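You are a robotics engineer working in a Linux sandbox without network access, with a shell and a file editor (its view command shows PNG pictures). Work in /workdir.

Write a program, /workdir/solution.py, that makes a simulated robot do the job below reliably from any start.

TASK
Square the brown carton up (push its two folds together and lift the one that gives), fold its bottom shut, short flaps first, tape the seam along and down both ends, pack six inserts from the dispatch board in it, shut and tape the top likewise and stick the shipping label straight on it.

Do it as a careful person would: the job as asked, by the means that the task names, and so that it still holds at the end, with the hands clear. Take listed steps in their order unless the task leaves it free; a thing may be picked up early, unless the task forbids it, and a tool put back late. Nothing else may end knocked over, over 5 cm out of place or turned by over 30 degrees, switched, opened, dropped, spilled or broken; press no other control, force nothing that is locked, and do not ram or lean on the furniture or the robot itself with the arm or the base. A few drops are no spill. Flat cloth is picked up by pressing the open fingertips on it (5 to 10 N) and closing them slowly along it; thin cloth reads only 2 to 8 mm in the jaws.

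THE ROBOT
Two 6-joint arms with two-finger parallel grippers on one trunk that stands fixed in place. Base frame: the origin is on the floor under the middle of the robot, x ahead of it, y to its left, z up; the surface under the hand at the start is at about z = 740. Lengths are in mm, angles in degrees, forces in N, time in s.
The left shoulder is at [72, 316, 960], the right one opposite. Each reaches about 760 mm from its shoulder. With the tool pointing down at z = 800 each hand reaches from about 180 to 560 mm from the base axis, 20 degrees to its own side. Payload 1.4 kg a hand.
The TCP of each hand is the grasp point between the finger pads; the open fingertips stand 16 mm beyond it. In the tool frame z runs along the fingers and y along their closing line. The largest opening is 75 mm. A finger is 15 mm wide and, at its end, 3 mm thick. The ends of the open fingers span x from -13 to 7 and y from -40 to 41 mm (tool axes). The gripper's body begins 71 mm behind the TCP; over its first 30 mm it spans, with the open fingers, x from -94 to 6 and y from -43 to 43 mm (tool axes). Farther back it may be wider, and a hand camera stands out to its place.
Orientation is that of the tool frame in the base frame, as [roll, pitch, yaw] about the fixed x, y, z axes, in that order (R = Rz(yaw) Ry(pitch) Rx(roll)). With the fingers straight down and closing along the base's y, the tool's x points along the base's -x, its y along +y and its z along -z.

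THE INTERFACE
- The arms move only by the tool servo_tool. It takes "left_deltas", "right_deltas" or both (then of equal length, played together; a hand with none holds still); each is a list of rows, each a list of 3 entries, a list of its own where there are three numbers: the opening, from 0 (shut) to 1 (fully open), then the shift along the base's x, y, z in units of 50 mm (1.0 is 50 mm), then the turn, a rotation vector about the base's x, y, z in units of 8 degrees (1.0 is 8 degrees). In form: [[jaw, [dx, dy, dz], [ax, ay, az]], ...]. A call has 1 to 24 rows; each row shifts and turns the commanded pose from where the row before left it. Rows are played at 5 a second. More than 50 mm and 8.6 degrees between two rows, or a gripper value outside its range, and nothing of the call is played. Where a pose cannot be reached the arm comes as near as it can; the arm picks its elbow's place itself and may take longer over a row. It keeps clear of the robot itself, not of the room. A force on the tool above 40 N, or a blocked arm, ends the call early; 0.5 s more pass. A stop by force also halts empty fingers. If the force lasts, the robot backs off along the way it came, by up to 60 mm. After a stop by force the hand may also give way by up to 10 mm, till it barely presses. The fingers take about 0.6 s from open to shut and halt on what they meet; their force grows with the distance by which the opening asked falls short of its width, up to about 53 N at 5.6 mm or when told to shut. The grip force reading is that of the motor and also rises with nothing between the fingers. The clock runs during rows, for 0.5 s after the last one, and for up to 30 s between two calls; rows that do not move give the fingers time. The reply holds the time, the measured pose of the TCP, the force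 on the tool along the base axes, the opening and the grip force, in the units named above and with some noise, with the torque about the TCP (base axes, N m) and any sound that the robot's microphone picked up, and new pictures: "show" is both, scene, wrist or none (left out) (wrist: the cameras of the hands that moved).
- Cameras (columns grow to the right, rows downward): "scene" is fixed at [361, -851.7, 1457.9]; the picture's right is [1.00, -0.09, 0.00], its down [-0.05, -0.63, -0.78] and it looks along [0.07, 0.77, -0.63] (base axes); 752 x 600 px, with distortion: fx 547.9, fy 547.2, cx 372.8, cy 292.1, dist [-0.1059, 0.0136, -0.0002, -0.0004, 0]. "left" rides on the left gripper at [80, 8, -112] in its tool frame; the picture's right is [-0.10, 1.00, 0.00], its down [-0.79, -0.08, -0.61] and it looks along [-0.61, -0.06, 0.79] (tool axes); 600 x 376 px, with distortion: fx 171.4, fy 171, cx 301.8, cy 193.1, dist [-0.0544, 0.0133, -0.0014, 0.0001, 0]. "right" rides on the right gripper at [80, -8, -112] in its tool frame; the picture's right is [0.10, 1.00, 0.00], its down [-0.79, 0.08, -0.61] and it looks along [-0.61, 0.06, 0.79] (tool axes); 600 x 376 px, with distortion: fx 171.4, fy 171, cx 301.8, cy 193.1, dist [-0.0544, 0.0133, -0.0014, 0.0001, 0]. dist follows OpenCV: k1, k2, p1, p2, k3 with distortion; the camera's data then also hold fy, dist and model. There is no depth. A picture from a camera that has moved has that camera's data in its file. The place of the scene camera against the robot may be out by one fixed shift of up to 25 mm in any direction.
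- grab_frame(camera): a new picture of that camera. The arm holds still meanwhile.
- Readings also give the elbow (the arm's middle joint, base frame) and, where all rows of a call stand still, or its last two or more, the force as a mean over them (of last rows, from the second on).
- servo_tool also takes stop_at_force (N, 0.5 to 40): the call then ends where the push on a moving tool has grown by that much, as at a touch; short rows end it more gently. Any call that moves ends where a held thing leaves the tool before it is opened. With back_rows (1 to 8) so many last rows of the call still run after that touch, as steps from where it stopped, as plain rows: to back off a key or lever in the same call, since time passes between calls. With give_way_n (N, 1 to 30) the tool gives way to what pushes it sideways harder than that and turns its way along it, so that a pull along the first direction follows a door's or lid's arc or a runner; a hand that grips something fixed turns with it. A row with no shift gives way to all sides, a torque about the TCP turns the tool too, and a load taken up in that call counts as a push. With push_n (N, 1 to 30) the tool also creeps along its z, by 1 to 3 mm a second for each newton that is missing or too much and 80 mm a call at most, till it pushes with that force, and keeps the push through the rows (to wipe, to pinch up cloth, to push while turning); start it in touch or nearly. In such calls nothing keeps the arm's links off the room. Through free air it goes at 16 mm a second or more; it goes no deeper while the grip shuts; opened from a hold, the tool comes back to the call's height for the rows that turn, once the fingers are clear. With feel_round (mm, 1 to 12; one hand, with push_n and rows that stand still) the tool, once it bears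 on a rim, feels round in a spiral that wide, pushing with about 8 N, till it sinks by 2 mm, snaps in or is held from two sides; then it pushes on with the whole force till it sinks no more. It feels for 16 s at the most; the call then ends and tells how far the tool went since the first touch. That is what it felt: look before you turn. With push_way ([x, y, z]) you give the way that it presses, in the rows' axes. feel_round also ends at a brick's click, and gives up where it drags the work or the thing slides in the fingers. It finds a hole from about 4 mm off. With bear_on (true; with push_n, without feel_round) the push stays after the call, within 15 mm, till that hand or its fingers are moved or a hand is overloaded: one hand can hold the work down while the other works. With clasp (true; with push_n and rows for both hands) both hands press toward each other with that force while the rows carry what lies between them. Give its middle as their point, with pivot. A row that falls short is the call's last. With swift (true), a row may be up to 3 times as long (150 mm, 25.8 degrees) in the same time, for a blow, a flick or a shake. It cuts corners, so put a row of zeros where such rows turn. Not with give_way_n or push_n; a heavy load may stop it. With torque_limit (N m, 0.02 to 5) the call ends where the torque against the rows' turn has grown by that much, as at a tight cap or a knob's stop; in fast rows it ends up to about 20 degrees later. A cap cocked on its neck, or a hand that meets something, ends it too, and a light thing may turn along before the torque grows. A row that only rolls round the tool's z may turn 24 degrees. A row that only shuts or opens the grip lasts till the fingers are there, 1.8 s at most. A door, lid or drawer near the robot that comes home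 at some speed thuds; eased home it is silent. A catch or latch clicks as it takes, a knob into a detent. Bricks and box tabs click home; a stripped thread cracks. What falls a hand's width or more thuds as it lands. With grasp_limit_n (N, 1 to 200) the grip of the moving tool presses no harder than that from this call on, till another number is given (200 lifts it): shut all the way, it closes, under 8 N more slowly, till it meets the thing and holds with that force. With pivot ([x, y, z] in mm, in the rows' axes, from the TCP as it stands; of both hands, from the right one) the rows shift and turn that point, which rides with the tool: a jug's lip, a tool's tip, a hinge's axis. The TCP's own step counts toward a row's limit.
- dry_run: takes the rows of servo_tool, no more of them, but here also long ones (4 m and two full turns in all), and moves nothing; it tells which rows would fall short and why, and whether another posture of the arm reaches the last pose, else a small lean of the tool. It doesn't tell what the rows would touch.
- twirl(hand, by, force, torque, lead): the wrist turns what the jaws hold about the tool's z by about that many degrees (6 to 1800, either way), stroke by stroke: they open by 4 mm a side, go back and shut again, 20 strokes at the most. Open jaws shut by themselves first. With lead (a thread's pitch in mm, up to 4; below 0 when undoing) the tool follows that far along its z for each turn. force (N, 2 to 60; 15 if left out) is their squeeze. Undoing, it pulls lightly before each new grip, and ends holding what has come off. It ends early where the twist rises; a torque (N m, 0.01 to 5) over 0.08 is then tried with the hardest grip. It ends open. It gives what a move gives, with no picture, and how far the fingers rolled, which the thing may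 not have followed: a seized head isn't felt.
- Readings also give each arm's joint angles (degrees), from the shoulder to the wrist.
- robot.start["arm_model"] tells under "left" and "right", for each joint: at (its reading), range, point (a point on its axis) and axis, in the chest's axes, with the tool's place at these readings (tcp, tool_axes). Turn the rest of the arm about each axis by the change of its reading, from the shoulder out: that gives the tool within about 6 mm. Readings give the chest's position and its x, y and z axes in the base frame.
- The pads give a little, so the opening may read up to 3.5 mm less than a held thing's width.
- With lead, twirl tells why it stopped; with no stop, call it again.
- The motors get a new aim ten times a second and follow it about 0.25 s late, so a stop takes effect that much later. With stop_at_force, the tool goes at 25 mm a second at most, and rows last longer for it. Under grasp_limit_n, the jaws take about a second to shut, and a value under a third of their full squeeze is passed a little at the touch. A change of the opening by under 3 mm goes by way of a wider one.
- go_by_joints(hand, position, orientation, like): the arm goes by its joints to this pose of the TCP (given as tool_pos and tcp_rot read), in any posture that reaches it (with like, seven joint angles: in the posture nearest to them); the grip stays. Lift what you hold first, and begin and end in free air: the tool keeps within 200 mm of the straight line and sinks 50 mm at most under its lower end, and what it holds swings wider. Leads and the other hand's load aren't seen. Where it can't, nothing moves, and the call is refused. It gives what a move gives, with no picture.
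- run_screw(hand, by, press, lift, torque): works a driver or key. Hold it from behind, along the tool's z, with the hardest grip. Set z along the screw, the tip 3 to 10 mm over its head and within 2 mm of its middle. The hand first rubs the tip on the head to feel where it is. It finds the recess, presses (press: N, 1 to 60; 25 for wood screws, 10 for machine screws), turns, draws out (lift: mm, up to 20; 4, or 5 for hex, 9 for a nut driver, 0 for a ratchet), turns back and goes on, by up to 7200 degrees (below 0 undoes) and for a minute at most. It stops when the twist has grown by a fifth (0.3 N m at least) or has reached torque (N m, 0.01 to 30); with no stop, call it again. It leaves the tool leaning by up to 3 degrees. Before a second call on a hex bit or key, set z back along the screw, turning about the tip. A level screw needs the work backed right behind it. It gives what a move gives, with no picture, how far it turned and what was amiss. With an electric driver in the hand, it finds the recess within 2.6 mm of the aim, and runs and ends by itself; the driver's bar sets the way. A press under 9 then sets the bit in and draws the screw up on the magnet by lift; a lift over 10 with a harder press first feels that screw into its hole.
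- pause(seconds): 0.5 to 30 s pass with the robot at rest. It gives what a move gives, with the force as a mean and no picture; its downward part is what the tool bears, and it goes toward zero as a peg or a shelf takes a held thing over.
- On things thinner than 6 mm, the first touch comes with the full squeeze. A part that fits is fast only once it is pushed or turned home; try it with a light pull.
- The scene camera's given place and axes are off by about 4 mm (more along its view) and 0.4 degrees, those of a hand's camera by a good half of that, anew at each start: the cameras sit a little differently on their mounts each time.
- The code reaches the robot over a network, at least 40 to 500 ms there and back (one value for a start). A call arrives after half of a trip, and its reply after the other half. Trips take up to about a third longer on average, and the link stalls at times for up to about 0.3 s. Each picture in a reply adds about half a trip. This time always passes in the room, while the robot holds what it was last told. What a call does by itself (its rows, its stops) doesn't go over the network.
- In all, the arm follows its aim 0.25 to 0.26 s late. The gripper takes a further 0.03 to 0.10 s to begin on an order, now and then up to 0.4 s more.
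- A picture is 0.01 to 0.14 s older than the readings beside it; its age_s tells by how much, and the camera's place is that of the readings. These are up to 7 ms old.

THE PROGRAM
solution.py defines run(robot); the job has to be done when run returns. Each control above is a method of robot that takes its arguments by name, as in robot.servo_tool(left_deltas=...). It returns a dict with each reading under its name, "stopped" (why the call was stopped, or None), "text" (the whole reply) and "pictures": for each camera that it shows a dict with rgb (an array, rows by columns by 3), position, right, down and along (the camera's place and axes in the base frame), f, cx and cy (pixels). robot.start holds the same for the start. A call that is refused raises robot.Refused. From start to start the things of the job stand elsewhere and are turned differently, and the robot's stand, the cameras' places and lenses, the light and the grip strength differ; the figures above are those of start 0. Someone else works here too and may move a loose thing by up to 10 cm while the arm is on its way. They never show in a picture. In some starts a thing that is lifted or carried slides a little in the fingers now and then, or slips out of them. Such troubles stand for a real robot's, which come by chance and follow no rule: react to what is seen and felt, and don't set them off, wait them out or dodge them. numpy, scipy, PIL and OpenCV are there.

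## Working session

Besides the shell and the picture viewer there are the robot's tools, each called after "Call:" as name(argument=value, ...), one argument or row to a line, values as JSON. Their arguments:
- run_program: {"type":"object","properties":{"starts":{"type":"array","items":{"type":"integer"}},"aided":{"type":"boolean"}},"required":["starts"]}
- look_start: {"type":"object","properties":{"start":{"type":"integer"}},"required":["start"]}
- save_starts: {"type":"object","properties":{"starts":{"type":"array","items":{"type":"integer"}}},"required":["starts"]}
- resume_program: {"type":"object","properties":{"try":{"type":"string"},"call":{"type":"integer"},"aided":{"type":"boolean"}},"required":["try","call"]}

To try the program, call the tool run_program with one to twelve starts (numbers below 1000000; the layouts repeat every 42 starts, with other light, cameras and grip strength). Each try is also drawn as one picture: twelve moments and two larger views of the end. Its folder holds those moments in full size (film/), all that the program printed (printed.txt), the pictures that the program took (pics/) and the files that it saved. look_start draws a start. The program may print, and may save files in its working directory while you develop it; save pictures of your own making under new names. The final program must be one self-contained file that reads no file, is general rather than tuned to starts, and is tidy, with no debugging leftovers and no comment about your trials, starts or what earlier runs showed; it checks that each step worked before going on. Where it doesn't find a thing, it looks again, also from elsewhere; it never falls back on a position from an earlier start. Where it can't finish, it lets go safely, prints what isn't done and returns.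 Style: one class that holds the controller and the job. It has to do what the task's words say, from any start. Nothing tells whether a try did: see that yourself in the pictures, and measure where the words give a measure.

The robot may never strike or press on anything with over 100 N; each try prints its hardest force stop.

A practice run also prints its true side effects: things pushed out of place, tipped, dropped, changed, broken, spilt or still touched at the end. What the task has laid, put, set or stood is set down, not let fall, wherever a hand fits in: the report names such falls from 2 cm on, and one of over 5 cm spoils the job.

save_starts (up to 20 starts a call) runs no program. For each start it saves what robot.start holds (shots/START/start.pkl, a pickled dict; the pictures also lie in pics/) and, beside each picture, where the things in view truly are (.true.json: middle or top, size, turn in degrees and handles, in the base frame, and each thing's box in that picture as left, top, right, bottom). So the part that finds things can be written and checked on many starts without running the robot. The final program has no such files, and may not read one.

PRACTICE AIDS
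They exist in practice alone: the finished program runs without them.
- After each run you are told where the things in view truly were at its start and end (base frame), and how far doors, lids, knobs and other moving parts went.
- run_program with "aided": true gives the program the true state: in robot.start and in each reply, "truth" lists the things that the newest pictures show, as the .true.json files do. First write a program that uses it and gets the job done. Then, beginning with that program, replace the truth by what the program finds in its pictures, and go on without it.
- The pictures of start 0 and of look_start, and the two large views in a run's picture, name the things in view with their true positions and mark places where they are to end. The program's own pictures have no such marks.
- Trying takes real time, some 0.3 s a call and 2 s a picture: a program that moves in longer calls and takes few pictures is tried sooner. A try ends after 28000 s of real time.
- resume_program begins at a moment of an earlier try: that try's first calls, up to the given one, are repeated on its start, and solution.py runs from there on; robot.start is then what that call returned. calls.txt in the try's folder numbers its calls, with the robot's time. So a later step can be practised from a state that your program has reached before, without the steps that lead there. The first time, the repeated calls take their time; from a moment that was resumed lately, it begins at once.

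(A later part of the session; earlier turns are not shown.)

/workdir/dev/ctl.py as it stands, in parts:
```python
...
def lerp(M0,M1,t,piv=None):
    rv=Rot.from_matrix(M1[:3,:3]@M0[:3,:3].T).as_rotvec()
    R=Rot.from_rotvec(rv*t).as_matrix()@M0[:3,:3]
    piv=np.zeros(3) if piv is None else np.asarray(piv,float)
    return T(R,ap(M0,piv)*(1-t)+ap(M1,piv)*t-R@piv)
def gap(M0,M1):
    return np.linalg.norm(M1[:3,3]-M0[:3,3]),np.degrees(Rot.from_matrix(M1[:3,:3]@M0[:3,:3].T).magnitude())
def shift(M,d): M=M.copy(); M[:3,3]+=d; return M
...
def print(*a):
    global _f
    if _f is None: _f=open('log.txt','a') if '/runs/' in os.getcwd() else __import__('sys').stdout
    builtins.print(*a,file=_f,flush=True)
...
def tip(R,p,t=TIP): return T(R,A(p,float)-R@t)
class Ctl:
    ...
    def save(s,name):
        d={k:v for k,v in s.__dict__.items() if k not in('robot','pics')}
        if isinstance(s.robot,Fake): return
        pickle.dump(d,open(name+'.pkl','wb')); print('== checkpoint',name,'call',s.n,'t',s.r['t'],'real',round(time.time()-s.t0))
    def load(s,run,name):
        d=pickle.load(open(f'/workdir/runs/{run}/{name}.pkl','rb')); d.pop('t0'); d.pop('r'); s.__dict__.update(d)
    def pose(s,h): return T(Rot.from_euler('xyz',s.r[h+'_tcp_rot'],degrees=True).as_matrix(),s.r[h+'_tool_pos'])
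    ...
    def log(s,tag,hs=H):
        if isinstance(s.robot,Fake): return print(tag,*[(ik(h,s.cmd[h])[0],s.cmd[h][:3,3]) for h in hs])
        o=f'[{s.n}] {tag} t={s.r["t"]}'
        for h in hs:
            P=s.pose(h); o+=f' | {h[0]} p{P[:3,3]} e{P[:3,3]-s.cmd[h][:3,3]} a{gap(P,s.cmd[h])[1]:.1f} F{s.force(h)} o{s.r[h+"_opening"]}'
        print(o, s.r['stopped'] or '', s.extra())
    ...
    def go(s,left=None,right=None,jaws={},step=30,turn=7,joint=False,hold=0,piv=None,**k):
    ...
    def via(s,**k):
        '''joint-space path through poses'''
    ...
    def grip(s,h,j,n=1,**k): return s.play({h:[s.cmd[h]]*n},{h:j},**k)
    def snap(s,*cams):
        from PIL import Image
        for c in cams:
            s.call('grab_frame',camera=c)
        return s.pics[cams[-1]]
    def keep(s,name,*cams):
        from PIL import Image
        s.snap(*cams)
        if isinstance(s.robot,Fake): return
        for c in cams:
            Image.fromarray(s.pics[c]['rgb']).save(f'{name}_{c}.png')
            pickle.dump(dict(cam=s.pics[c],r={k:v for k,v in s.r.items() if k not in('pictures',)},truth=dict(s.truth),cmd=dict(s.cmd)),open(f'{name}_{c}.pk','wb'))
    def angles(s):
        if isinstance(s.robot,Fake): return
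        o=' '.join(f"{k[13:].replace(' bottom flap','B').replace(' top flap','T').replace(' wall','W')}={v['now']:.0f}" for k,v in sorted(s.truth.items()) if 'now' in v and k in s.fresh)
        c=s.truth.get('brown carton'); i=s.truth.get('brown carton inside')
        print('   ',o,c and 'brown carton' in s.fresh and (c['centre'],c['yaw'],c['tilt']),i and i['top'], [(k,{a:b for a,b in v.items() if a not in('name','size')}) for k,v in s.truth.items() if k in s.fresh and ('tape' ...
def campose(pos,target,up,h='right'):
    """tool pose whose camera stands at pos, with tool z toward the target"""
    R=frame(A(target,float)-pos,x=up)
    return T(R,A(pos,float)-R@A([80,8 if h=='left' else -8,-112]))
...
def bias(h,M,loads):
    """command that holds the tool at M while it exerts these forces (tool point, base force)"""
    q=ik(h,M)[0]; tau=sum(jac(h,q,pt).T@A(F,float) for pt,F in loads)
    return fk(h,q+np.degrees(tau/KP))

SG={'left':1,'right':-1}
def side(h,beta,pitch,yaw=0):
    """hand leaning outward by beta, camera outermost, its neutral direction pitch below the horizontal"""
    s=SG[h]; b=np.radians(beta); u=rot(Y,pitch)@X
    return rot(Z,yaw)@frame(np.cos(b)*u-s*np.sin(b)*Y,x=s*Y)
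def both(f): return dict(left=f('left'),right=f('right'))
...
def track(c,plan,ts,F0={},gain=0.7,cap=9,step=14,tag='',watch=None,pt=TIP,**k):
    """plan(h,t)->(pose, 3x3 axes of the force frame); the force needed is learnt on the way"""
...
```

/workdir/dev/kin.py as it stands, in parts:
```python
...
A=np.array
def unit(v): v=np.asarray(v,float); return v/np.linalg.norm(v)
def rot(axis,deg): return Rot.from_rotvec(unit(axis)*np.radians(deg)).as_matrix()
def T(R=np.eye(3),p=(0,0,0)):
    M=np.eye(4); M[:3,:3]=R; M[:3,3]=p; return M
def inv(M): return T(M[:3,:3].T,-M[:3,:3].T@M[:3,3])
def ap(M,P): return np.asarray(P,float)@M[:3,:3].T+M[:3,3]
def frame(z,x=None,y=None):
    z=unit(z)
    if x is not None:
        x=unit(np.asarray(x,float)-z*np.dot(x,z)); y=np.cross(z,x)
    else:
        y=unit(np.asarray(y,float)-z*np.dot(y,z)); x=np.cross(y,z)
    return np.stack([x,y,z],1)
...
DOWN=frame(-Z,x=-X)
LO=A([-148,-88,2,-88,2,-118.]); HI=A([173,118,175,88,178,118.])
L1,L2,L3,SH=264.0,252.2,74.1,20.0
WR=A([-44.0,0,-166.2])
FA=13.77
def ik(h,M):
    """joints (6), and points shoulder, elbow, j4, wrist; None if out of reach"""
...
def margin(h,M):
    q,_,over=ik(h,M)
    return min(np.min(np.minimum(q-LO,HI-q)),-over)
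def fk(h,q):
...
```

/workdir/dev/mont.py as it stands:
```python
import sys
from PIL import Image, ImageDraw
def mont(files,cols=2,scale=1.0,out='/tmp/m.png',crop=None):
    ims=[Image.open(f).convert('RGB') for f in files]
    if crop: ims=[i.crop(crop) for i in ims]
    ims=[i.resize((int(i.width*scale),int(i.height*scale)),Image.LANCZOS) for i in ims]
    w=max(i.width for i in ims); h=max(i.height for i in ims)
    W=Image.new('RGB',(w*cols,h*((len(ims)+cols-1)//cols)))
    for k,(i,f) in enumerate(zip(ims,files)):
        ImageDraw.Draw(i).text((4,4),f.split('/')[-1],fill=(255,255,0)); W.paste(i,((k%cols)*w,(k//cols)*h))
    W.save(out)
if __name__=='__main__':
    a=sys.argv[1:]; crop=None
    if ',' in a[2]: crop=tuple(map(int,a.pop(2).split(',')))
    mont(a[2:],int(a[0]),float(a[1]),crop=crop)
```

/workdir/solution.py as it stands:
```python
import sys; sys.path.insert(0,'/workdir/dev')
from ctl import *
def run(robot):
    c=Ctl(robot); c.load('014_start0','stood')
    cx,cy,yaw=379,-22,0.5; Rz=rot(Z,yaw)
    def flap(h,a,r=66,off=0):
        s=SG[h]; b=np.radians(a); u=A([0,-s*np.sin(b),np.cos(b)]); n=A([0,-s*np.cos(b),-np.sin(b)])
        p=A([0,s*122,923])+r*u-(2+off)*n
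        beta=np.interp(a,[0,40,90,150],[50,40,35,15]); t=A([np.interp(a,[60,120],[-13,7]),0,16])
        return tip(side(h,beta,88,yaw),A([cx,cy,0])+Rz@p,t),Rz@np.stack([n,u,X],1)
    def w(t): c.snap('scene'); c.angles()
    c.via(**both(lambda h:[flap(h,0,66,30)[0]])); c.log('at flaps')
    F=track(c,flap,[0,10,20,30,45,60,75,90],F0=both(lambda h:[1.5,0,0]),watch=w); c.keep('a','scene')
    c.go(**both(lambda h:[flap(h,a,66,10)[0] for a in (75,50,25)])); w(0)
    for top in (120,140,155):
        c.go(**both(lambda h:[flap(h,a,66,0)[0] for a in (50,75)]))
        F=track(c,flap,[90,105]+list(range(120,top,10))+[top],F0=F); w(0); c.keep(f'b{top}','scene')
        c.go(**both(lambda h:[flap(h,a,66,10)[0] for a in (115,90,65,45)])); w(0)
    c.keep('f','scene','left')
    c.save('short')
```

View /tmp/m.png

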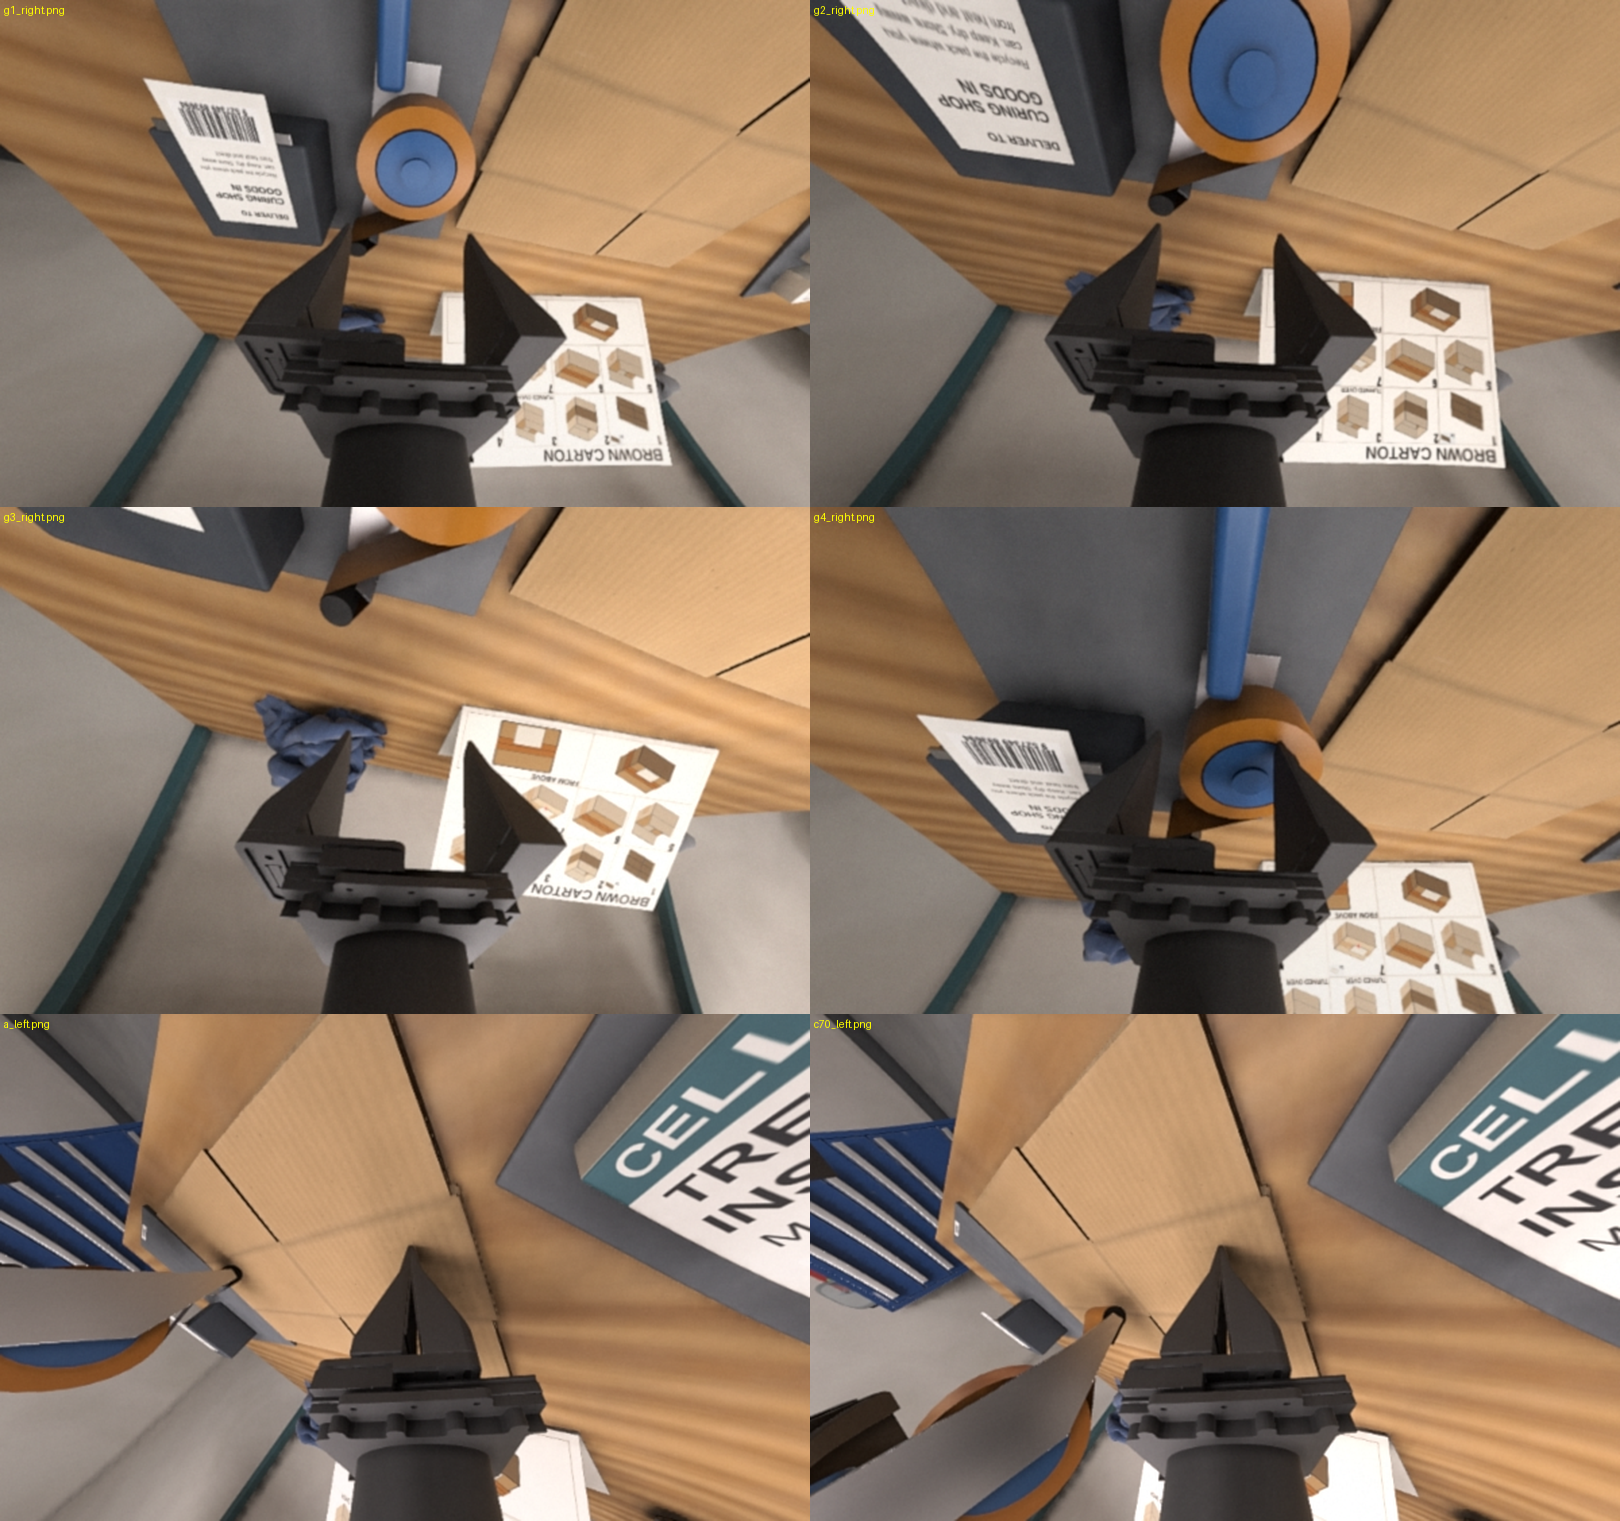

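```bash
cd /workdir; cat runs/008_start0/solution.py | head -30; head -20 runs/008_start0/log.txt | cut -c1-300
```

```text
import sys; sys.path.insert(0,'/workdir/dev')
from ctl import *
ROLLER=A([141,-50,0.])
def grasp(tg,x=-58): return T(rot(Y,-(90-tg))@DOWN,[x,-18.5,-4])
GR=grasp(55)
def gun(p,d,th):
    d=unit(d); t=np.radians(th); gx=-np.cos(t)*d-np.sin(t)*Z
    R=frame(np.cross(Z,d),x=gx); return T(R,A(p,float)-R@ROLLER)
def run(robot):
    c=Ctl(robot)
    G0=T(rot(Z,6),[433,-353,777]); P=G0@GR
    c.go(tip(rot(Z,-20)@rot(X,-25)@DOWN,[420,110,830]),shift(P,[-30,0,110]),joint=True,jaws=dict(left=0,right=0.8))
    c.go(right=shift(P,[-15,0,45]),hold=1); c.log('pre'); c.keep('a','right')
    c.go(right=shift(P,[0,0,-5]),step=10,hold=2); c.log('at'); c.keep('b','right','scene')
    c.grip('right',0,3); c.log('shut'); c.keep('c','right'); c.angles()
    c.go(right=shift(P,[0,0,140]),step=15,hold=1); c.log('lift'); c.keep('d','right','scene'); c.angles()
    c.save('lifted')
    c.go(tip(rot(Z,-20)@rot(X,-25)@DOWN,[420,110,725]),gun([500,-190,850],-X,45)@GR,joint=True,hold=1); c.log('over'); c.keep('e','right','scene','left'); c.angles()
    c.save('over')
    for z in [790,775,765,755,745]:
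        c.go(right=gun([500,-190,z],-X,45)@GR,step=8,hold=2); c.log(f'z{z}'); c.snap('right'); c.angles()
    c.keep('f','right','scene','left')
    for x in [470,440,400]:
        c.go(right=gun([x,-190,745],-X,45)@GR,step=6,hold=2); c.log(f'x{x}'); c.keep(f'g{x}','right','scene','left'); c.angles()
    c.save('rolled')
    c.go(right=gun([380,-190,820],-X,45)@GR,step=8,hold=2); c.log(f'up'); c.keep(f'h','right','scene','left'); c.angles()
[2] pre t=5.2 | l p[413.  122.2 846.8] e[-6.5  4.8  2.3] a1.1 F[-5.9  1.3  0.8] o0.0 | r p[ 363.6 -379.8  822.1] e[ 1.3 -2.3  4.1] a0.4 F[-1.1 -0.8  1.1] o60.0  
[4] at t=8.0 | l p[413.3 122.1 846.9] e[-6.2  4.7  2.4] a1.1 F[-4.4  1.2  0.6] o0.0 | r p[ 378.2 -380.2  771.7] e[ 0.9 -2.7  3.7] a0.5 F[-0.1 -1.1  2.2] o60.0  
[7] shut t=10.8 | l p[413.7 121.8 846.8] e[-5.8  4.4  2.3] a1.1 F[-4.5  1.2  0.3] o0.0 | r p[ 380.8 -377.9  772.4] e[ 3.5 -0.4  4.4] a0.9 F[-1.  -0.5  3.4] o21.9  
    frontB=0 leftB=0 leftT=0 leftW=2 ([429.0, 29.0, 742.0], -92.0, 0) [384.0, 30.0, 828.0] [('blue tape gun', {'centre': [434.0, -349.0, 778.0], 'yaw': 13.0, 'tilt': 3, 'foot_top_z': [745.0, 812.0], 'handles': [[347.0, -387.0, 778.0]]})]
[9] lift t=14.2 | l p[414.  121.7 846.8] e[-5.5  4.3  2.3] a1.1 F[-3.7  0.9 -0.3] o0.0 | r p[ 356.2 -373.9  886.4] e[-21.1   3.6 -26.6] a6.3 F[ 0.2  0.5 -7.2] o21.9  
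    frontB=0 frontT=0 leftB=0 leftT=0 leftW=2 ([429.0, 29.0, 742.0], -92.0, 0) [384.0, 30.0, 828.0] [('blue tape gun', {'centre': [408.0, -345.0, 883.0], 'yaw': 13.0, 'tilt': 6, 'foot_top_z': [837.0, 930.0], 'handles': [[322.0, -383.0, 894.0]]})]
== checkpoint lifted call 11 t 14.2 real 33
[12] over t=19.0 | l p[414.8 120.  764.5] e[-4.7  2.6 25. ] a0.9 F[1.5 1.8 8.2] o0.0 | r p[ 376.8 -193.   989.5] e[ -4.8  -7.  -23.5] a7.4 F[-2.3 -1.2 -3.7] o21.9  
    frontB=0 frontT=0 leftB=0 leftT=0 leftW=2 ([429.0, 29.0, 742.0], -92.0, 0) [384.0, 30.0, 828.0] [('blue tape gun', {'centre': [424.0, -196.0, 965.0], 'yaw': -2.0, 'tilt': 86, 'foot_top_z': [812.0, 1117.0], 'handles': [[344.0, -195.0, 1016.0]]})]
== checkpoint over call 15 t 19.0 real 49
[16] z790 t=23.4 | l p[414.8 119.7 764.4] e[-4.7  2.3 24.9] a1.0 F[0.2 2.3 8.9] o0.0 | r p[ 380.8 -192.9  936.7] e[ -0.8  -6.9 -16.3] a6.9 F[-0.6 -1.6 -1.7] o21.9  
    frontB=0 frontT=0 leftB=0 leftT=0 leftW=2 rightB=-0 ([429.0, 29.0, 742.0], -92.0, 0) [384.0, 30.0, 828.0] [('blue tape gun', {'centre': [428.0, -196.0, 912.0], 'yaw': -2.0, 'tilt': 86, 'foot_top_z': [761.0, 1064.0], 'handles': [[347.0, -195.0, 963.0]]})]
[18] z775 t=25.3 | l p[414.9 119.6 764.4] e[-4.6  2.2 24.9] a1.0 F[0.6 2.6 8.9] o0.0 | r p[ 381.3 -192.9  922.8] e[ -0.3  -6.9 -15.2] a6.5 F[-0.1 -1.5 -1.3] o21.9  
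    frontB=0 frontT=0 leftB=0 leftT=0 leftW=2 rightB=-0 ([429.0, 29.0, 742.0], -92.0, 0) [384.0, 30.0, 828.0] [('blue tape gun', {'centre': [429.0, -196.0, 899.0], 'yaw': -2.0, 'tilt': 86, 'foot_top_z': [747.0, 1050.0], 'handles': [[348.0, -195.0, 949.0]]})]
[20] z765 t=27.2 | l p[414.9 119.6 764.4] e[-4.6  2.2 24.9] a1.1 F[0.4 2.1 9.2] o0.0 | r p[ 383.9 -191.8  917.9] e[  2.3  -5.8 -10.1] a4.8 F[-0.1 -1.4 -0.5] o21.9  
    frontB=0 frontT=0 leftB=0 leftT=0 leftW=2 rightB=-0 ([429.0, 29.0, 742.0], -92.0, 0) [384.0, 30.0, 828.0] [('blue tape gun', {'centre': [432.0, -194.0, 896.0], 'yaw': -1.0, 'tilt': 87, 'foot_top_z': [747.0, 1044.0], 'handles': [[350.0, -194.0, 943.0]]})]
[22] z755 t=29.1 | l p[414.9 119.5 764.4] e[-4.6  2.1 24.9] a1.2 F[0.1 2.3 8.9] o0.0 | r p[ 385.1 -191.   913.8] e[ 3.5 -5.  -4.2] a3.1 F[-0.3 -1.   0.4] o21.9  
    frontB=0 frontT=0 leftB=0 leftT=0 leftW=2 rightB=-0 ([429.0, 29.0, 742.0], -92.0, 0) [384.0, 30.0, 828.0] [('blue tape gun', {'centre': [434.0, -192.0, 893.0], 'yaw': 1.0, 'tilt': 87, 'foot_top_z': [747.0, 1040.0], 'handles': [[350.0, -194.0, 939.0]]})]
[24] z745 t=31.1 | l p[414.9 119.5 764.4] e[-4.6  2.1 24.9] a1.2 F[0.5 2.5 9.4] o0.0 | r p[ 386.5 -190.1  909.4] e[ 4.9 -4.1  1.4] a2.0 F[-0.5 -0.5  1.7] o21.9  
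    frontB=0 frontT=0 leftB=0 leftT=0 leftW=2 rightW=2 ([429.0, 29.0, 742.0], -92.0, 0) [384.0, 30.0, 828.0] [('blue tape gun', {'centre': [436.0, -190.0, 891.0], 'yaw': 2.0, 'tilt': 88, 'foot_top_z': [747.0, 1034.0], 'handles': [[351.0, -194.0, 933.0]]})]
```

```bash
cd /workdir; cat > /tmp/v.py <<'E'
import sys; sys.path.insert(0,'/workdir/dev')
from ctl import *
ROLLER=A([141,-50,0.]); GR=T(rot(Y,-35)@DOWN,[-58,-18.5,-4])
rng=np.random.default_rng(0)
hand=A([[0,0,16],[-50,0,-30],[-90,0,-80],[0,0,-80],[80,8,-112],[-44,0,-166]])
gunp=A([[141,-50,0],[90,-20,0],[36,8,0],[36,50,0],[36,-35,0],[80,20,0],[-60,-18,0]])
out=[]
for v in [(0,0,1),(1,0,.3),(.5,-1,.3),(-.5,-1,.4),(.6,1,.4),(.5,-.6,-1)]:
    best=(-99,)
    for i in range(6000):
        R=Rot.random(random_state=rng).as_matrix() if i%2 else rot(Z,rng.uniform(0,110))@rot(X,rng.uniform(-90,90))@rot(Y,rng.uniform(-20,40))
        p=A([rng.uniform(380,540),rng.uniform(-100,100),rng.uniform(880,1000)])
        G=T(R,p-R@ROLLER); m=margin('right',G@GR)
        if m<5 or ap(G,gunp)[:,2].min()<860: continue
        for k in range(6):
            L=campose(p+R@unit(v)*85,p,rng.normal(size=3),'left'); ml=margin('left',L)
            if ml<5: continue
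            d=np.linalg.norm(ap(L,hand)[:,None]-np.r_[ap(G,gunp),ap(G@GR,hand)][None],axis=2).min()
            if ap(L,hand)[:,2].min()<830: continue
            s=min(m,ml,(d-60))
            if s>best[0]: best=(s,G,L)
    print(v,best[0],ik('right',best[1]@GR)[0],ik('left',best[2])[0]); out.append(best[1:])
pickle.dump(out,open('/tmp/views.pk','wb'))
E
python3 /tmp/v.py; cp /tmp/views.pk dev/
cat > solution.py <<'E'
import sys; sys.path.insert(0,'/workdir/dev')
from ctl import *
ROLLER=A([141,-50,0.]); GR=T(rot(Y,-35)@DOWN,[-58,-18.5,-4])
def run(robot):
    c=Ctl(robot); c.load('008_start0','lifted')
    park=tip(side('left',40,60),[330,250,980])
    for i,(G,L) in enumerate(pickle.load(open('/workdir/dev/views.pk','rb'))):
        c.via(left=[park])
        P=G@GR; B=bias('right',P,[(ap(inv(GR),[30,0,0]),Z*4)])
        c.via(right=[shift(c.cmd['right'],[0,0,40]),B] if i==0 else [B])
        c.via(left=[shift(L,-L[:3,2]*50) if margin('left',shift(L,-L[:3,2]*50))>0 else L,L]); c.keep(f'v{i}','left'); c.log('v'); c.angles()
E
dev/fake | grep -i unreach
```

```text
(0, 0, 1) 25.000000000000256 [ 62.    6.9  98.8  59.3 109.3   5.3] [ 39.1  32.8  71.1  58.9  72.7 -48. ]
(1, 0, 0.3) 25.000000000000057 [  6.3 -14.3 141.6  22.2  45.3 -61.5] [19.7 49.3 68.5 44.5 34.7 57.3]
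(0.5, -1, 0.3) 19.797909081652506 [ 66.7 -19.9 135.8  18.9 146.4 -78.8] [22.5 51.6 45.6 66.2 29.1 -4. ]
(-0.5, -1, 0.4) 19.997942685025407 [ 66.2 -14.5 133.2  38.8 158.  -92. ] [28.9 49.1 82.6  9.4 51.4 67. ]
(0.6, 1, 0.4) 25.000000000000114 [ 16.9  20.3  99.8  37.3  48.1 -66.2] [ 28.5   7.8 111.2  -9.9  91.7  -1.5]
(0.5, -0.6, -1) -13.787745545269644 [ 1.9 38.8 67.9 75.7 12.  97.2] [ 21.   50.5 108.  -66.9  49.8  89.3]
```

Call:
resume_program(
  try="008_start0",
  call=11,
  aided=true,
)

```text
start 0: the program ran to its end; ended at 90 s after 25 calls; force stops 0; side effects: pk gun is still touched; picture: runs/016_start0/film.png
truly, at the start (base frame, mm): brown carton middle [429.0, 29.0, 742.0], turned -92.0 degrees; insert middle [388.0, 241.0, 765.0], turned 134.0 degrees; brown carton inside top [384.0, 30.0, 828.0], turned -92.0 degrees; insert middle [330.0, 299.0, 765.0], turned 136.0 degrees; insert middle [474.0, 443.0, 765.0], turned 133.0 degrees; insert middle [460.0, 313.0, 765.0], turned 135.0 degrees; insert middle [402.0, 371.0, 765.0], turned 137.0 degrees; insert middle [532.0, 386.0, 765.0], turned 136.0 degrees; shipping label middle [485.0, -489.0, 823.0], turned -86.0 degrees; brown carton front bottom flap middle [335.0, 32.0, 742.0], turned to 0.0 degrees (shut 90.0, open 0.0); brown carton left bottom flap middle [340.0, 67.0, 749.0], turned to 0.0 degrees (shut 90.0, open 0.0); brown carton back bottom flap middle [330.0, -138.0, 752.0], turned to 0.0 degrees (shut 90.0, open 0.0); brown carton right bottom flap middle [333.0, -173.0, 745.0], turned to -0.0 degrees (shut 90.0, open 0.0); brown carton left wall middle [430.0, 64.0, 749.0], turned to 2.0 degrees (shut 90.0, open 0.0); brown carton back wall middle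 [424.0, -141.0, 752.0], turned to 178.0 degrees (shut 90.0, open 0.0); brown carton right wall middle [423.0, -176.0, 745.0], turned to 2.0 degrees (shut 90.0, open 0.0)
truly, at the end (base frame, mm): insert middle [388.0, 241.0, 765.0], turned 134.0 degrees; brown carton inside top [384.0, 30.0, 828.0], turned -92.0 degrees; insert middle [330.0, 299.0, 765.0], turned 136.0 degrees; insert middle [460.0, 313.0, 765.0], turned 135.0 degrees; insert middle [402.0, 371.0, 765.0], turned 137.0 degrees; shipping label middle [485.0, -489.0, 823.0], turned -86.0 degrees; blue tape gun middle [498.0, -91.0, 1037.0], turned 94.0 degrees; brown carton front top flap middle [523.0, 27.0, 742.0], turned to 0.0 degrees (shut 90.0, open 0.0); brown carton left top flap middle [520.0, 62.0, 749.0], turned to 0.0 degrees (shut 90.0, open 0.0); brown carton left wall middle [430.0, 64.0, 749.0], turned to 2.0 degrees (shut 90.0, open 0.0); brown carton back top flap middle [518.0, -143.0, 752.0], turned to 0.0 degrees (shut 90.0, open 0.0); brown carton back wall middle [424.0, -141.0, 752.0], turned to 178.0 degrees (shut 90.0, open 0.0); brown carton right top flap middle [513.0, -178.0, 745.0], turned to -0.0 degrees (shut 90.0, open 0.0); brown carton front bottom flap middle [335.0, 32.0, 742.0], turned to 0.0 degrees (shut 90.0, open 0.0); brown carton right wall middle [423.0, -176.0, 745.0], turned to 2.0 degrees (shut 90.0, open 0.0); brown carton left bottom flap middle [340.0, 67.0, 749.0], turned to 0.0 degrees (shut 90.0, open 0.0)
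truly, parts that move: brown carton front bottom flap turns from 90 (shut) to 0 (open) degrees: 0 at the start, 0 to 0 on the way, 0 at the end; brown carton left bottom flap turns from 90 (shut) to 0 (open) degrees: 0 at the start, 0 to 0 on the way, 0 at the end; brown carton back bottom flap turns from 90 (shut) to 0 (open) degrees: 0 at the start, 0 to 0 on the way, 0 at the end; brown carton right bottom flap turns from 90 (shut) to 0 (open) degrees: -0 at the start, -0 to -0 on the way, -0 at the end; brown carton left wall turns from 90 (shut) to 0 (open) degrees: 2 at the start, 2 to 2 on the way, 2 at the end; brown carton back wall turns from 90 (shut) to 0 (open) degrees: 178 at the start, 178 to 178 on the way, 178 at the end; brown carton right wall turns from 90 (shut) to 0 (open) degrees: 2 at the start, 2 to 2 on the way, 2 at the end; brown carton left top flap turns from 90 (shut) to 0 (open) degrees: 0 at the start, 0 to 0 on the way, 0 at the end
```

```bash
cd /workdir/runs/016_start0; python3 ../../dev/mont.py 2 2.2 130,0,470,200 v?_left.png
```

```text
(no output)
```

View /tmp/m.png

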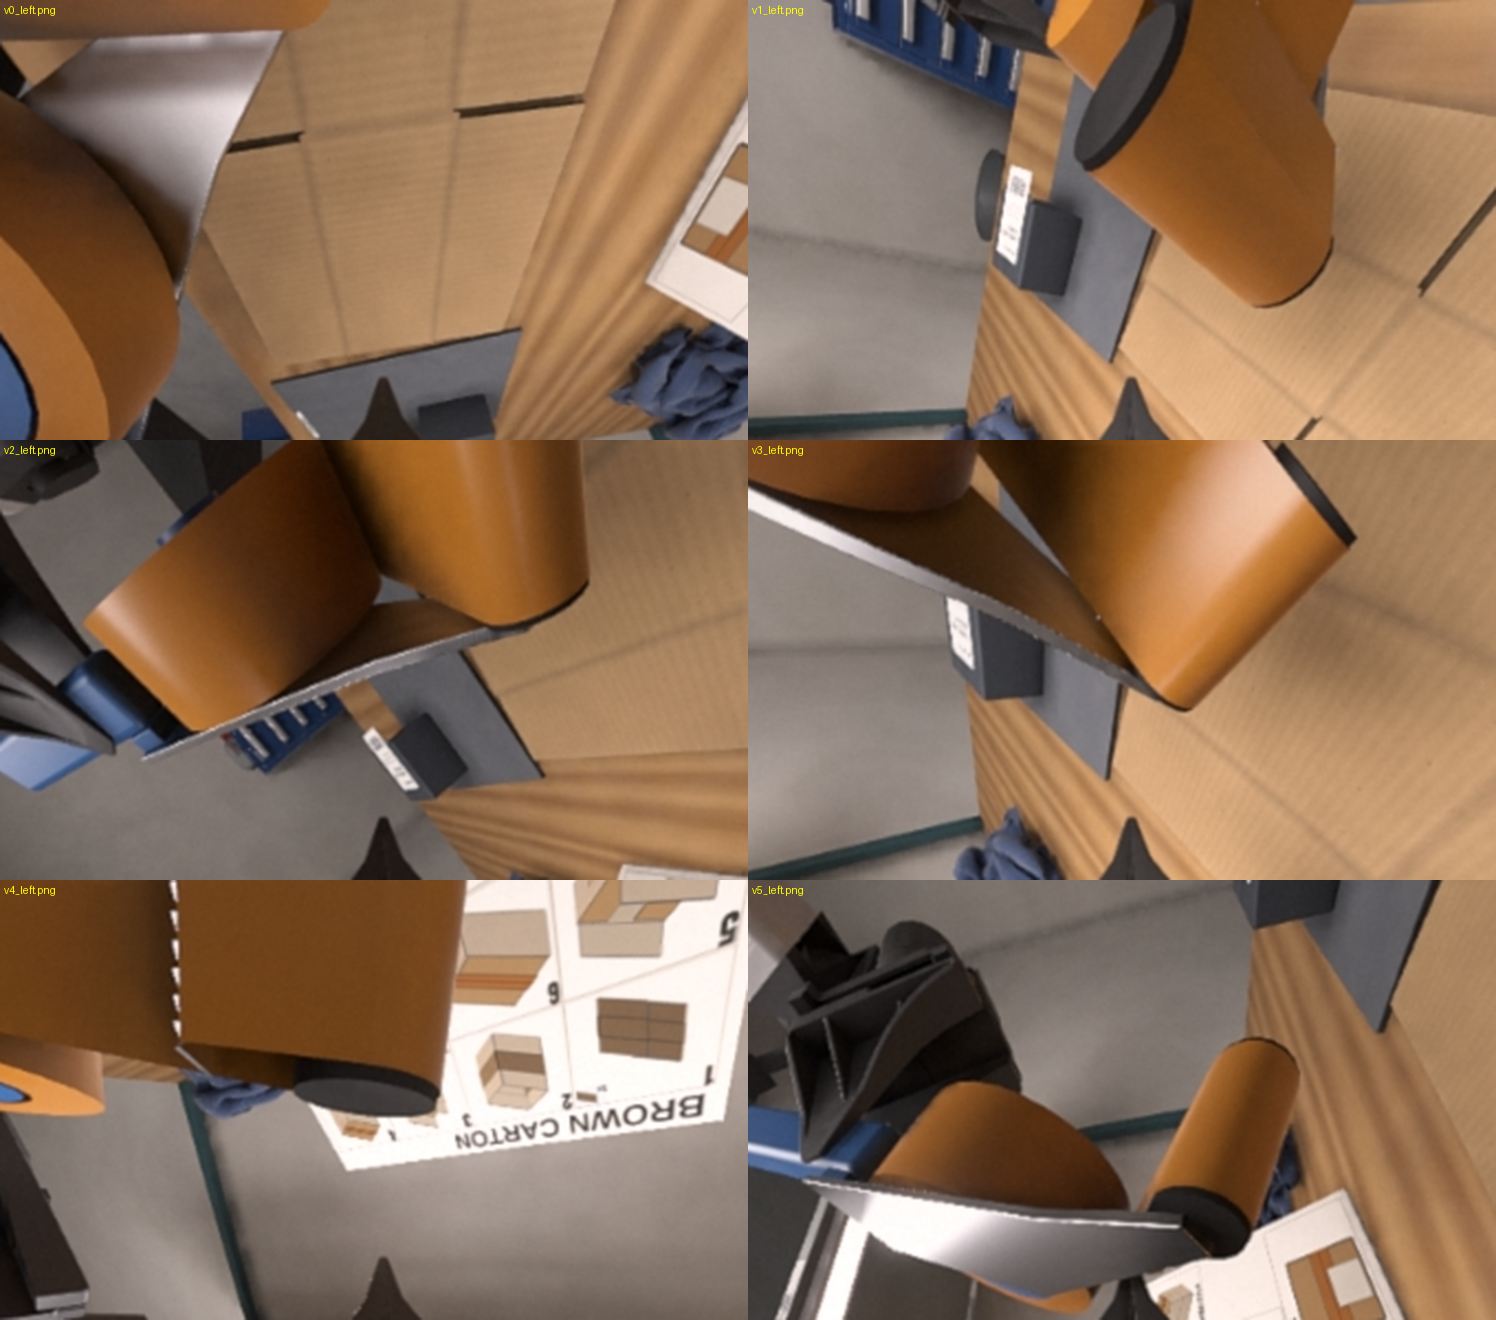

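```bash
cd /workdir; cat > dev/fastik.py <<'E'
import numpy as np
from kin import *
def fmargin(h,M):
    """vectorised: M (...,4,4) -> margin, q"""
    s=1 if h=='left' else -1
    R=M[...,:3,:3]; W=R@WR+M[...,:3,3]; b=A([60,300*s,960.])
    d=W-b; a=np.arctan2(d[...,1],d[...,0]); o=0*a
    r=np.stack([np.cos(a),np.sin(a),o],-1); n=np.stack([-np.sin(a),np.cos(a),o],-1)
    z=R[...,2]; zn=(z*n).sum(-1); u=z-n*zn[...,None]; u/=np.linalg.norm(u,axis=-1,keepdims=True)+1e-12
    q5=np.degrees(np.arcsin(np.clip(zn,-1,1)))
    e=W-L3*u-b-SH*r; D=np.linalg.norm(e,axis=-1); over=D-(L1+L2); D=np.clip(D,30,L1+L2-1e-6)
    er=(e*r).sum(-1); up=np.arctan2(e[...,2],er)+np.arccos(np.clip((L1*L1+D*D-L2*L2)/(2*L1*D),-1,1))
    fa=np.degrees(np.arctan2(e[...,2]-L1*np.sin(up),er-L1*np.cos(up)))
    q2=90-np.degrees(up); q3=90-q2-fa+FA
    q4=(fa-FA)-np.degrees(np.arctan2(u[...,2],(u*r).sum(-1))); q4=(q4+180)%360-180
    a5=np.cross(u,n); x=R[...,0]
    q6=np.degrees(np.arctan2((np.cross(-a5,x)*z).sum(-1),(-a5*x).sum(-1)))
    q=np.stack([-s*np.degrees(a),q2,q3,q4,90+s*q5,-s*q6],-1)
    return np.minimum(np.minimum(q-LO,HI-q).min(-1),-over/2),q
E
cat > /tmp/s.py <<'E'
import sys; sys.path.insert(0,'/workdir/dev')
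from ctl import *
from fastik import *
ROLLER=A([141,-50,0.])
def gun(p,d,th):
    d=unit(d); t=np.radians(th); gx=-np.cos(t)*d-np.sin(t)*Z
    R=frame(np.cross(Z,d),x=gx); return T(R,A(p,float)-R@ROLLER)
def grasp(g,rev,x=-58): return T(rot(Y,-g)@DOWN@rot(Z,180*rev),[x,-18.5,-4])
for a0,a1 in [(90,42),(70,42),(50,42)]:
 print('alpha',a0,a1)
 for h in H:
  for rev in (0,1):
   for psi in range(-180,180,15):
    d=rot(Z,psi)@X; best=(-99,)
    path=[(-135,-50,a0),(-135,12,a0),(-60,12,(a0+50)/2),(40,12,48),(135,12,a1),(135,-50,a1),(135,-50,max(a1+20,a0 if a0<90 else 0))]
    for g in range(-30,61,10):
      Ms=A([gun(d*s+Z*(top+z),d,al)@grasp(g,rev) for s,z,al in path for top in (928,845)])
      C=A([[x,y,0] for x in range(400,521,20) for y in range(-120,101,20)],float)
      MM=np.repeat(Ms[None],len(C),0); MM[...,:3,3]+=C[:,None]
      m=fmargin(h,MM)[0].min(1); i=m.argmax()
      if m[i]>best[0]: best=(round(m[i],1),g,C[i][:2],(m>3).sum())
    if best[0]>0: print('  ',h,'rev' if rev else 'std',psi,best)
E
python3 /tmp/s.py
```

```text
alpha 90 42
   left rev 15 (np.float64(4.2), -10, array([400., -80.]), np.int64(2))
   left rev 30 (np.float64(28.5), 0, array([400., -80.]), np.int64(42))
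   left rev 45 (np.float64(44.6), 10, array([ 400., -100.]), np.int64(69))
   left rev 60 (np.float64(44.5), 10, array([480.,   0.]), np.int64(80))
   left rev 75 (np.float64(40.5), 10, array([520., 100.]), np.int64(58))
   left rev 90 (np.float64(26.7), 10, array([500., 100.]), np.int64(33))
   left rev 105 (np.float64(4.4), 10, array([480., 100.]), np.int64(2))
   right rev -180 (np.float64(3.0), 0, array([400.,  80.]), np.int64(1))
   right rev 75 (np.float64(2.9), 0, array([ 400., -120.]), np.int64(0))
   right rev 90 (np.float64(20.2), 0, array([ 480., -120.]), np.int64(20))
   right rev 105 (np.float64(31.5), 10, array([ 500., -120.]), np.int64(33))
   right rev 120 (np.float64(43.2), 10, array([520., -80.]), np.int64(63))
   right rev 135 (np.float64(44.6), 10, array([460.,  40.]), np.int64(84))
   right rev 150 (np.float64(38.2), 10, array([400.,  80.]), np.int64(69))
   right rev 165 (np.float64(19.3), 10, array([400.,  20.]), np.int64(19))
alpha 70 42
   left rev 15 (np.float64(6.1), -10, array([400., -80.]), np.int64(3))
   left rev 30 (np.float64(28.4), 0, array([400., -80.]), np.int64(42))
   left rev 45 (np.float64(46.2), 10, array([ 400., -120.]), np.int64(69))
   left rev 60 (np.float64(46.6), 10, array([500., -20.]), np.int64(84))
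   left rev 75 (np.float64(44.9), 20, array([460.,  20.]), np.int64(75))
   left rev 90 (np.float64(39.9), 20, array([500., 100.]), np.int64(57))
   left rev 105 (np.float64(20.3), 40, array([400., 100.]), np.int64(10))
   left rev 120 (np.float64(5.2), 40, array([400., 100.]), np.int64(1))
   right rev -180 (np.float64(17.9), 10, array([400., 100.]), np.int64(17))
   right rev -165 (np.float64(1.6), 0, array([420., 100.]), np.int64(0))
   right rev 75 (np.float64(6.5), 0, array([ 400., -120.]), np.int64(1))
   right rev 90 (np.float64(21.8), 0, array([ 460., -120.]), np.int64(20))
   right rev 105 (np.float64(31.5), 10, array([ 500., -120.]), np.int64(33))
   right rev 120 (np.float64(43.2), 10, array([520., -80.]), np.int64(63))
   right rev 135 (np.float64(46.5), 10, array([500.,  40.]), np.int64(84))
   right rev 150 (np.float64(44.6), 20, array([420.,  20.]), np.int64(83))
   right rev 165 (np.float64(33.9), 20, array([400.,  60.]), np.int64(61))
alpha 50 42
   left std 105 (np.float64(10.5), 40, array([ 400., -120.]), np.int64(6))
   left std 120 (np.float64(14.4), 40, array([400., -60.]), np.int64(29))
   left std 135 (np.float64(18.3), 60, array([420.,   0.]), np.int64(45))
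   left std 150 (np.float64(16.9), 60, array([480., 100.]), np.int64(12))
   left rev 15 (np.float64(5.4), -10, array([400., -80.]), np.int64(3))
   left rev 30 (np.float64(24.6), 0, array([ 400., -120.]), np.int64(42))
   left rev 45 (np.float64(39.9), 10, array([ 400., -120.]), np.int64(69))
   left rev 60 (np.float64(52.5), 20, array([ 420., -120.]), np.int64(84))
   left rev 75 (np.float64(52.1), 20, array([520., -20.]), np.int64(84))
   left rev 90 (np.float64(49.5), 30, array([520.,  60.]), np.int64(84))
   left rev 105 (np.float64(42.4), 50, array([480., 100.]), np.int64(74))
   left rev 120 (np.float64(32.1), 60, array([480., 100.]), np.int64(62))
   left rev 135 (np.float64(19.8), 60, array([520., 100.]), np.int64(51))
   left rev 150 (np.float64(16.8), 60, array([460., 100.]), np.int64(12))
   right std -180 (np.float64(9.0), 10, array([ 520., -120.]), np.int64(2))
   right std -165 (np.float64(18.2), 40, array([ 480., -100.]), np.int64(44))
   right std -150 (np.float64(18.0), 30, array([400.,  20.]), np.int64(12))
   right std -135 (np.float64(9.0), 60, array([400.,  40.]), np.int64(4))
   right rev -180 (np.float64(38.2), 50, array([400.,  40.]), np.int64(78))
   right rev -165 (np.float64(27.0), 60, array([400.,  40.]), np.int64(68))
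   right rev -150 (np.float64(16.8), 60, array([460., -40.]), np.int64(41))
   right rev -135 (np.float64(13.2), 60, array([400.,  60.]), np.int64(5))
   right rev 75 (np.float64(6.5), 0, array([ 400., -120.]), np.int64(1))
   right rev 90 (np.float64(17.7), 0, array([ 480., -120.]), np.int64(20))
   right rev 105 (np.float64(31.5), 10, array([ 500., -120.]), np.int64(33))
   right rev 120 (np.float64(38.2), 20, array([ 520., -120.]), np.int64(47))
   right rev 135 (np.float64(48.5), 20, array([520., -80.]), np.int64(81))
   right rev 150 (np.float64(52.5), 20, array([480.,  60.]), np.int64(84))
   right rev 165 (np.float64(49.4), 30, array([420.,  80.]), np.int64(84))
```

```bash
cd /workdir; cat >> dev/ctl.py <<'E'
ROLLER=A([141,-50,0.])
def gun(p,d,th):
    d=unit(d); t=np.radians(th); gx=-np.cos(t)*d-np.sin(t)*Z
    R=frame(np.cross(Z,d),x=gx); return T(R,A(p,float)-R@ROLLER)
def grasp(g,rev,x=-58): return T(rot(Y,-g)@DOWN@rot(Z,180*rev),[x,-18.5,-4])
def carton(c):
    """frame of the standing carton from the truth: x along the seam"""
    c.snap('scene'); t=c.truth
    l,r=A(t['brown carton left wall']['centre']),A(t['brown carton right wall']['centre'])
    return T(frame(Z,x=l-r),[*((l+r)/2)[:2],0])
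def settle(c,h,M,loads=[],n=2,**k):
    off=np.eye(4)
    B=bias(h,M,loads) if loads else M
    c.go(**{h:B},hold=1,**k)
    for i in range(n):
        P=c.pose(h); d,a=gap(P,M)
        if (d<2.5 and a<1.2) or isinstance(c.robot,Fake): break
        q=ik(h,c.cmd[h])[0]+ik(h,M)[0]-ik(h,P)[0]
        c.go(**{h:fk(h,q)},hold=1)
E
cat > solution.py <<'E'
import sys; sys.path.insert(0,'/workdir/dev')
from ctl import *
def run(robot):
    c=Ctl(robot); c.load('014_start0','stood')
    cx,cy,yaw=379,-22,0.5; Rz=rot(Z,yaw)
    def flap(h,a,r=66,off=0):
        s=SG[h]; b=np.radians(a); u=A([0,-s*np.sin(b),np.cos(b)]); n=A([0,-s*np.cos(b),-np.sin(b)])
        p=A([0,s*122,923])+r*u-(2+off)*n
        beta=np.interp(a,[0,40,90,160],[50,40,35,6]); t=A([np.interp(a,[60,120],[-13,7]),0,16])
        return tip(side(h,beta,88,yaw),A([cx,cy,0])+Rz@p,t),Rz@np.stack([n,u,X],1)
    def w(t=0): c.snap('scene'); c.angles()
    c.via(**both(lambda h:[flap(h,0,66,30)[0]])); c.log('at flaps')
    F=track(c,flap,[0,20,40,60,80,100,120,140,155,168,170],F0=both(lambda h:[2,0,0])); w()
    c.go(**both(lambda h:[flap(h,a,66,10)[0] for a in (140,115,90,65,30,-10)])); w()
    c.save('short')
    # turn the carton by its near long flap
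    C=carton(c); C1=T(rot(Z,158),[440,-40,0])
    P=T(frame([-np.sin(np.radians(30)),0,-np.cos(np.radians(30))],x=X),[0,87,990])
    G0=T(rot(Z,3),[433,-357,777]); S=grasp(25,0)
    c.go(left=[shift(C@P,[0,60,70]),shift(C@P,[0,0,55])],right=shift(G0@S,[-20,0,230]),jaws=dict(left=.7,right=.8),hold=1); c.keep('a','left','scene')
    c.go(left=C@P,step=15,hold=1); c.grip('left',0,3); c.log('pinched'); w()
    c.go(left=[shift(lerp(C,C1,t)@P,[0,0,3]) for t in (.25,.5,.75,1)],step=15,turn=5,hold=2); c.log('dragged'); w()
    c.grip('left',.7,3); c.go(left=shift(c.cmd['left'],[-20,20,70])); c.keep('b','scene'); c.angles()
    c.save('turned')
    # lay the gun across its board
    W=[(ap(inv(S),[20,0,0]),Z*4)]; S=S@T(rot(Z,5))
    c.go(right=shift(G0@S,[-10,0,45]),hold=1); settle(c,'right',G0@S,step=10); c.grip('right',0,3); c.log('gun'); c.snap('right'); c.angles()
    G1=T(rot(Z,-88),[365,-420,777])
    c.go(right=[bias('right',shift(G@S,[0,0,z]),W) for G,z in ((G0,0),(G0,90),(lerp(G0,G1,.5),90),(G1,90),(G1,15))],step=20,hold=1); c.log('across'); c.keep('c','scene','right'); c.angles()
    c.go(right=G1@S,step=5,hold=1); c.grip('right',.8,3); c.go(right=shift(G1@S,[0,0,90])); w()
    t=c.truth['blue tape gun']; G1=T(rot(Z,t['yaw']),t['centre']) if not isinstance(robot,Fake) else G1
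    V=grasp(10,1)@T(rot(Z,5))
    c.via(right=[shift(G1@V,[0,0,90])]); c.keep('d','right'); settle(c,'right',G1@V,step=15); c.keep('e','right','scene'); c.log('reversed')
    c.go(right=shift(G1@V,[0,0,120])); c.G1=G1
    c.save('parked')
E
dev/fake | grep -i -E "unreach|error"
```

```text
UNREACHABLE left [ 52.9  59.7  13.8  80.2 104.9  27.4] 9.272267151934784Traceback (most recent call last):
  File "<string>", line 3, in <module>
    S.run(S.Fake())
    ~~~~~^^^^^^^^^^
  File "/workdir/solution.py", line 22, in run
    c.go(left=[shift(lerp(C,C1,t)@P,[0,0,3]) for t in (.25,.5,.75,1)],step=15,turn=5,hold=2); c.log('dragged'); w()
    ~~~~^^^^^^^^^^^^^^^^^^^^^^^^^^^^^^^^^^^^^^^^^^^^^^^^^^^^^^^^^^^^^^^^^^^^^^^^^^^^^^^^^^^^
  File "/workdir/dev/ctl.py", line 99, in go
    return s.play(paths,jaws,**k)
           ~~~~~~^^^^^^^^^^^^^^^^
  File "/workdir/dev/ctl.py", line 55, in play
    if margin(h,M)<-1: raise RuntimeError(f'unreachable {h} row {j}/{len(p)} {M[:3,3]} {ik(h,M)[0]} {ik(h,M)[2]:.0f}')
                       ^^^^^^^^^^^^^^^^^^^^^^^^^^^^^^^^^^^^^^^^^^^^^^^^^^^^^^^^^^^^^^^^^^^^^^^^^^^^^^^^^^^^^^^^^^^^^^^
RuntimeError: unreachable left row 15/18 [ 407.4 -120.7  993. ] [ 52.9  59.7  13.8  80.2 104.9  27.4] 9
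```

```bash
cd /workdir; sed -i 's/np.radians(30)),0,-np.cos(np.radians(30))\],x=X),\[0,87,990\])/np.radians(38)),0,-np.cos(np.radians(38))],x=X),[35,87,993])/' solution.py; dev/fake | grep -i -E "unreach|error"
```

```text
(no output)
```

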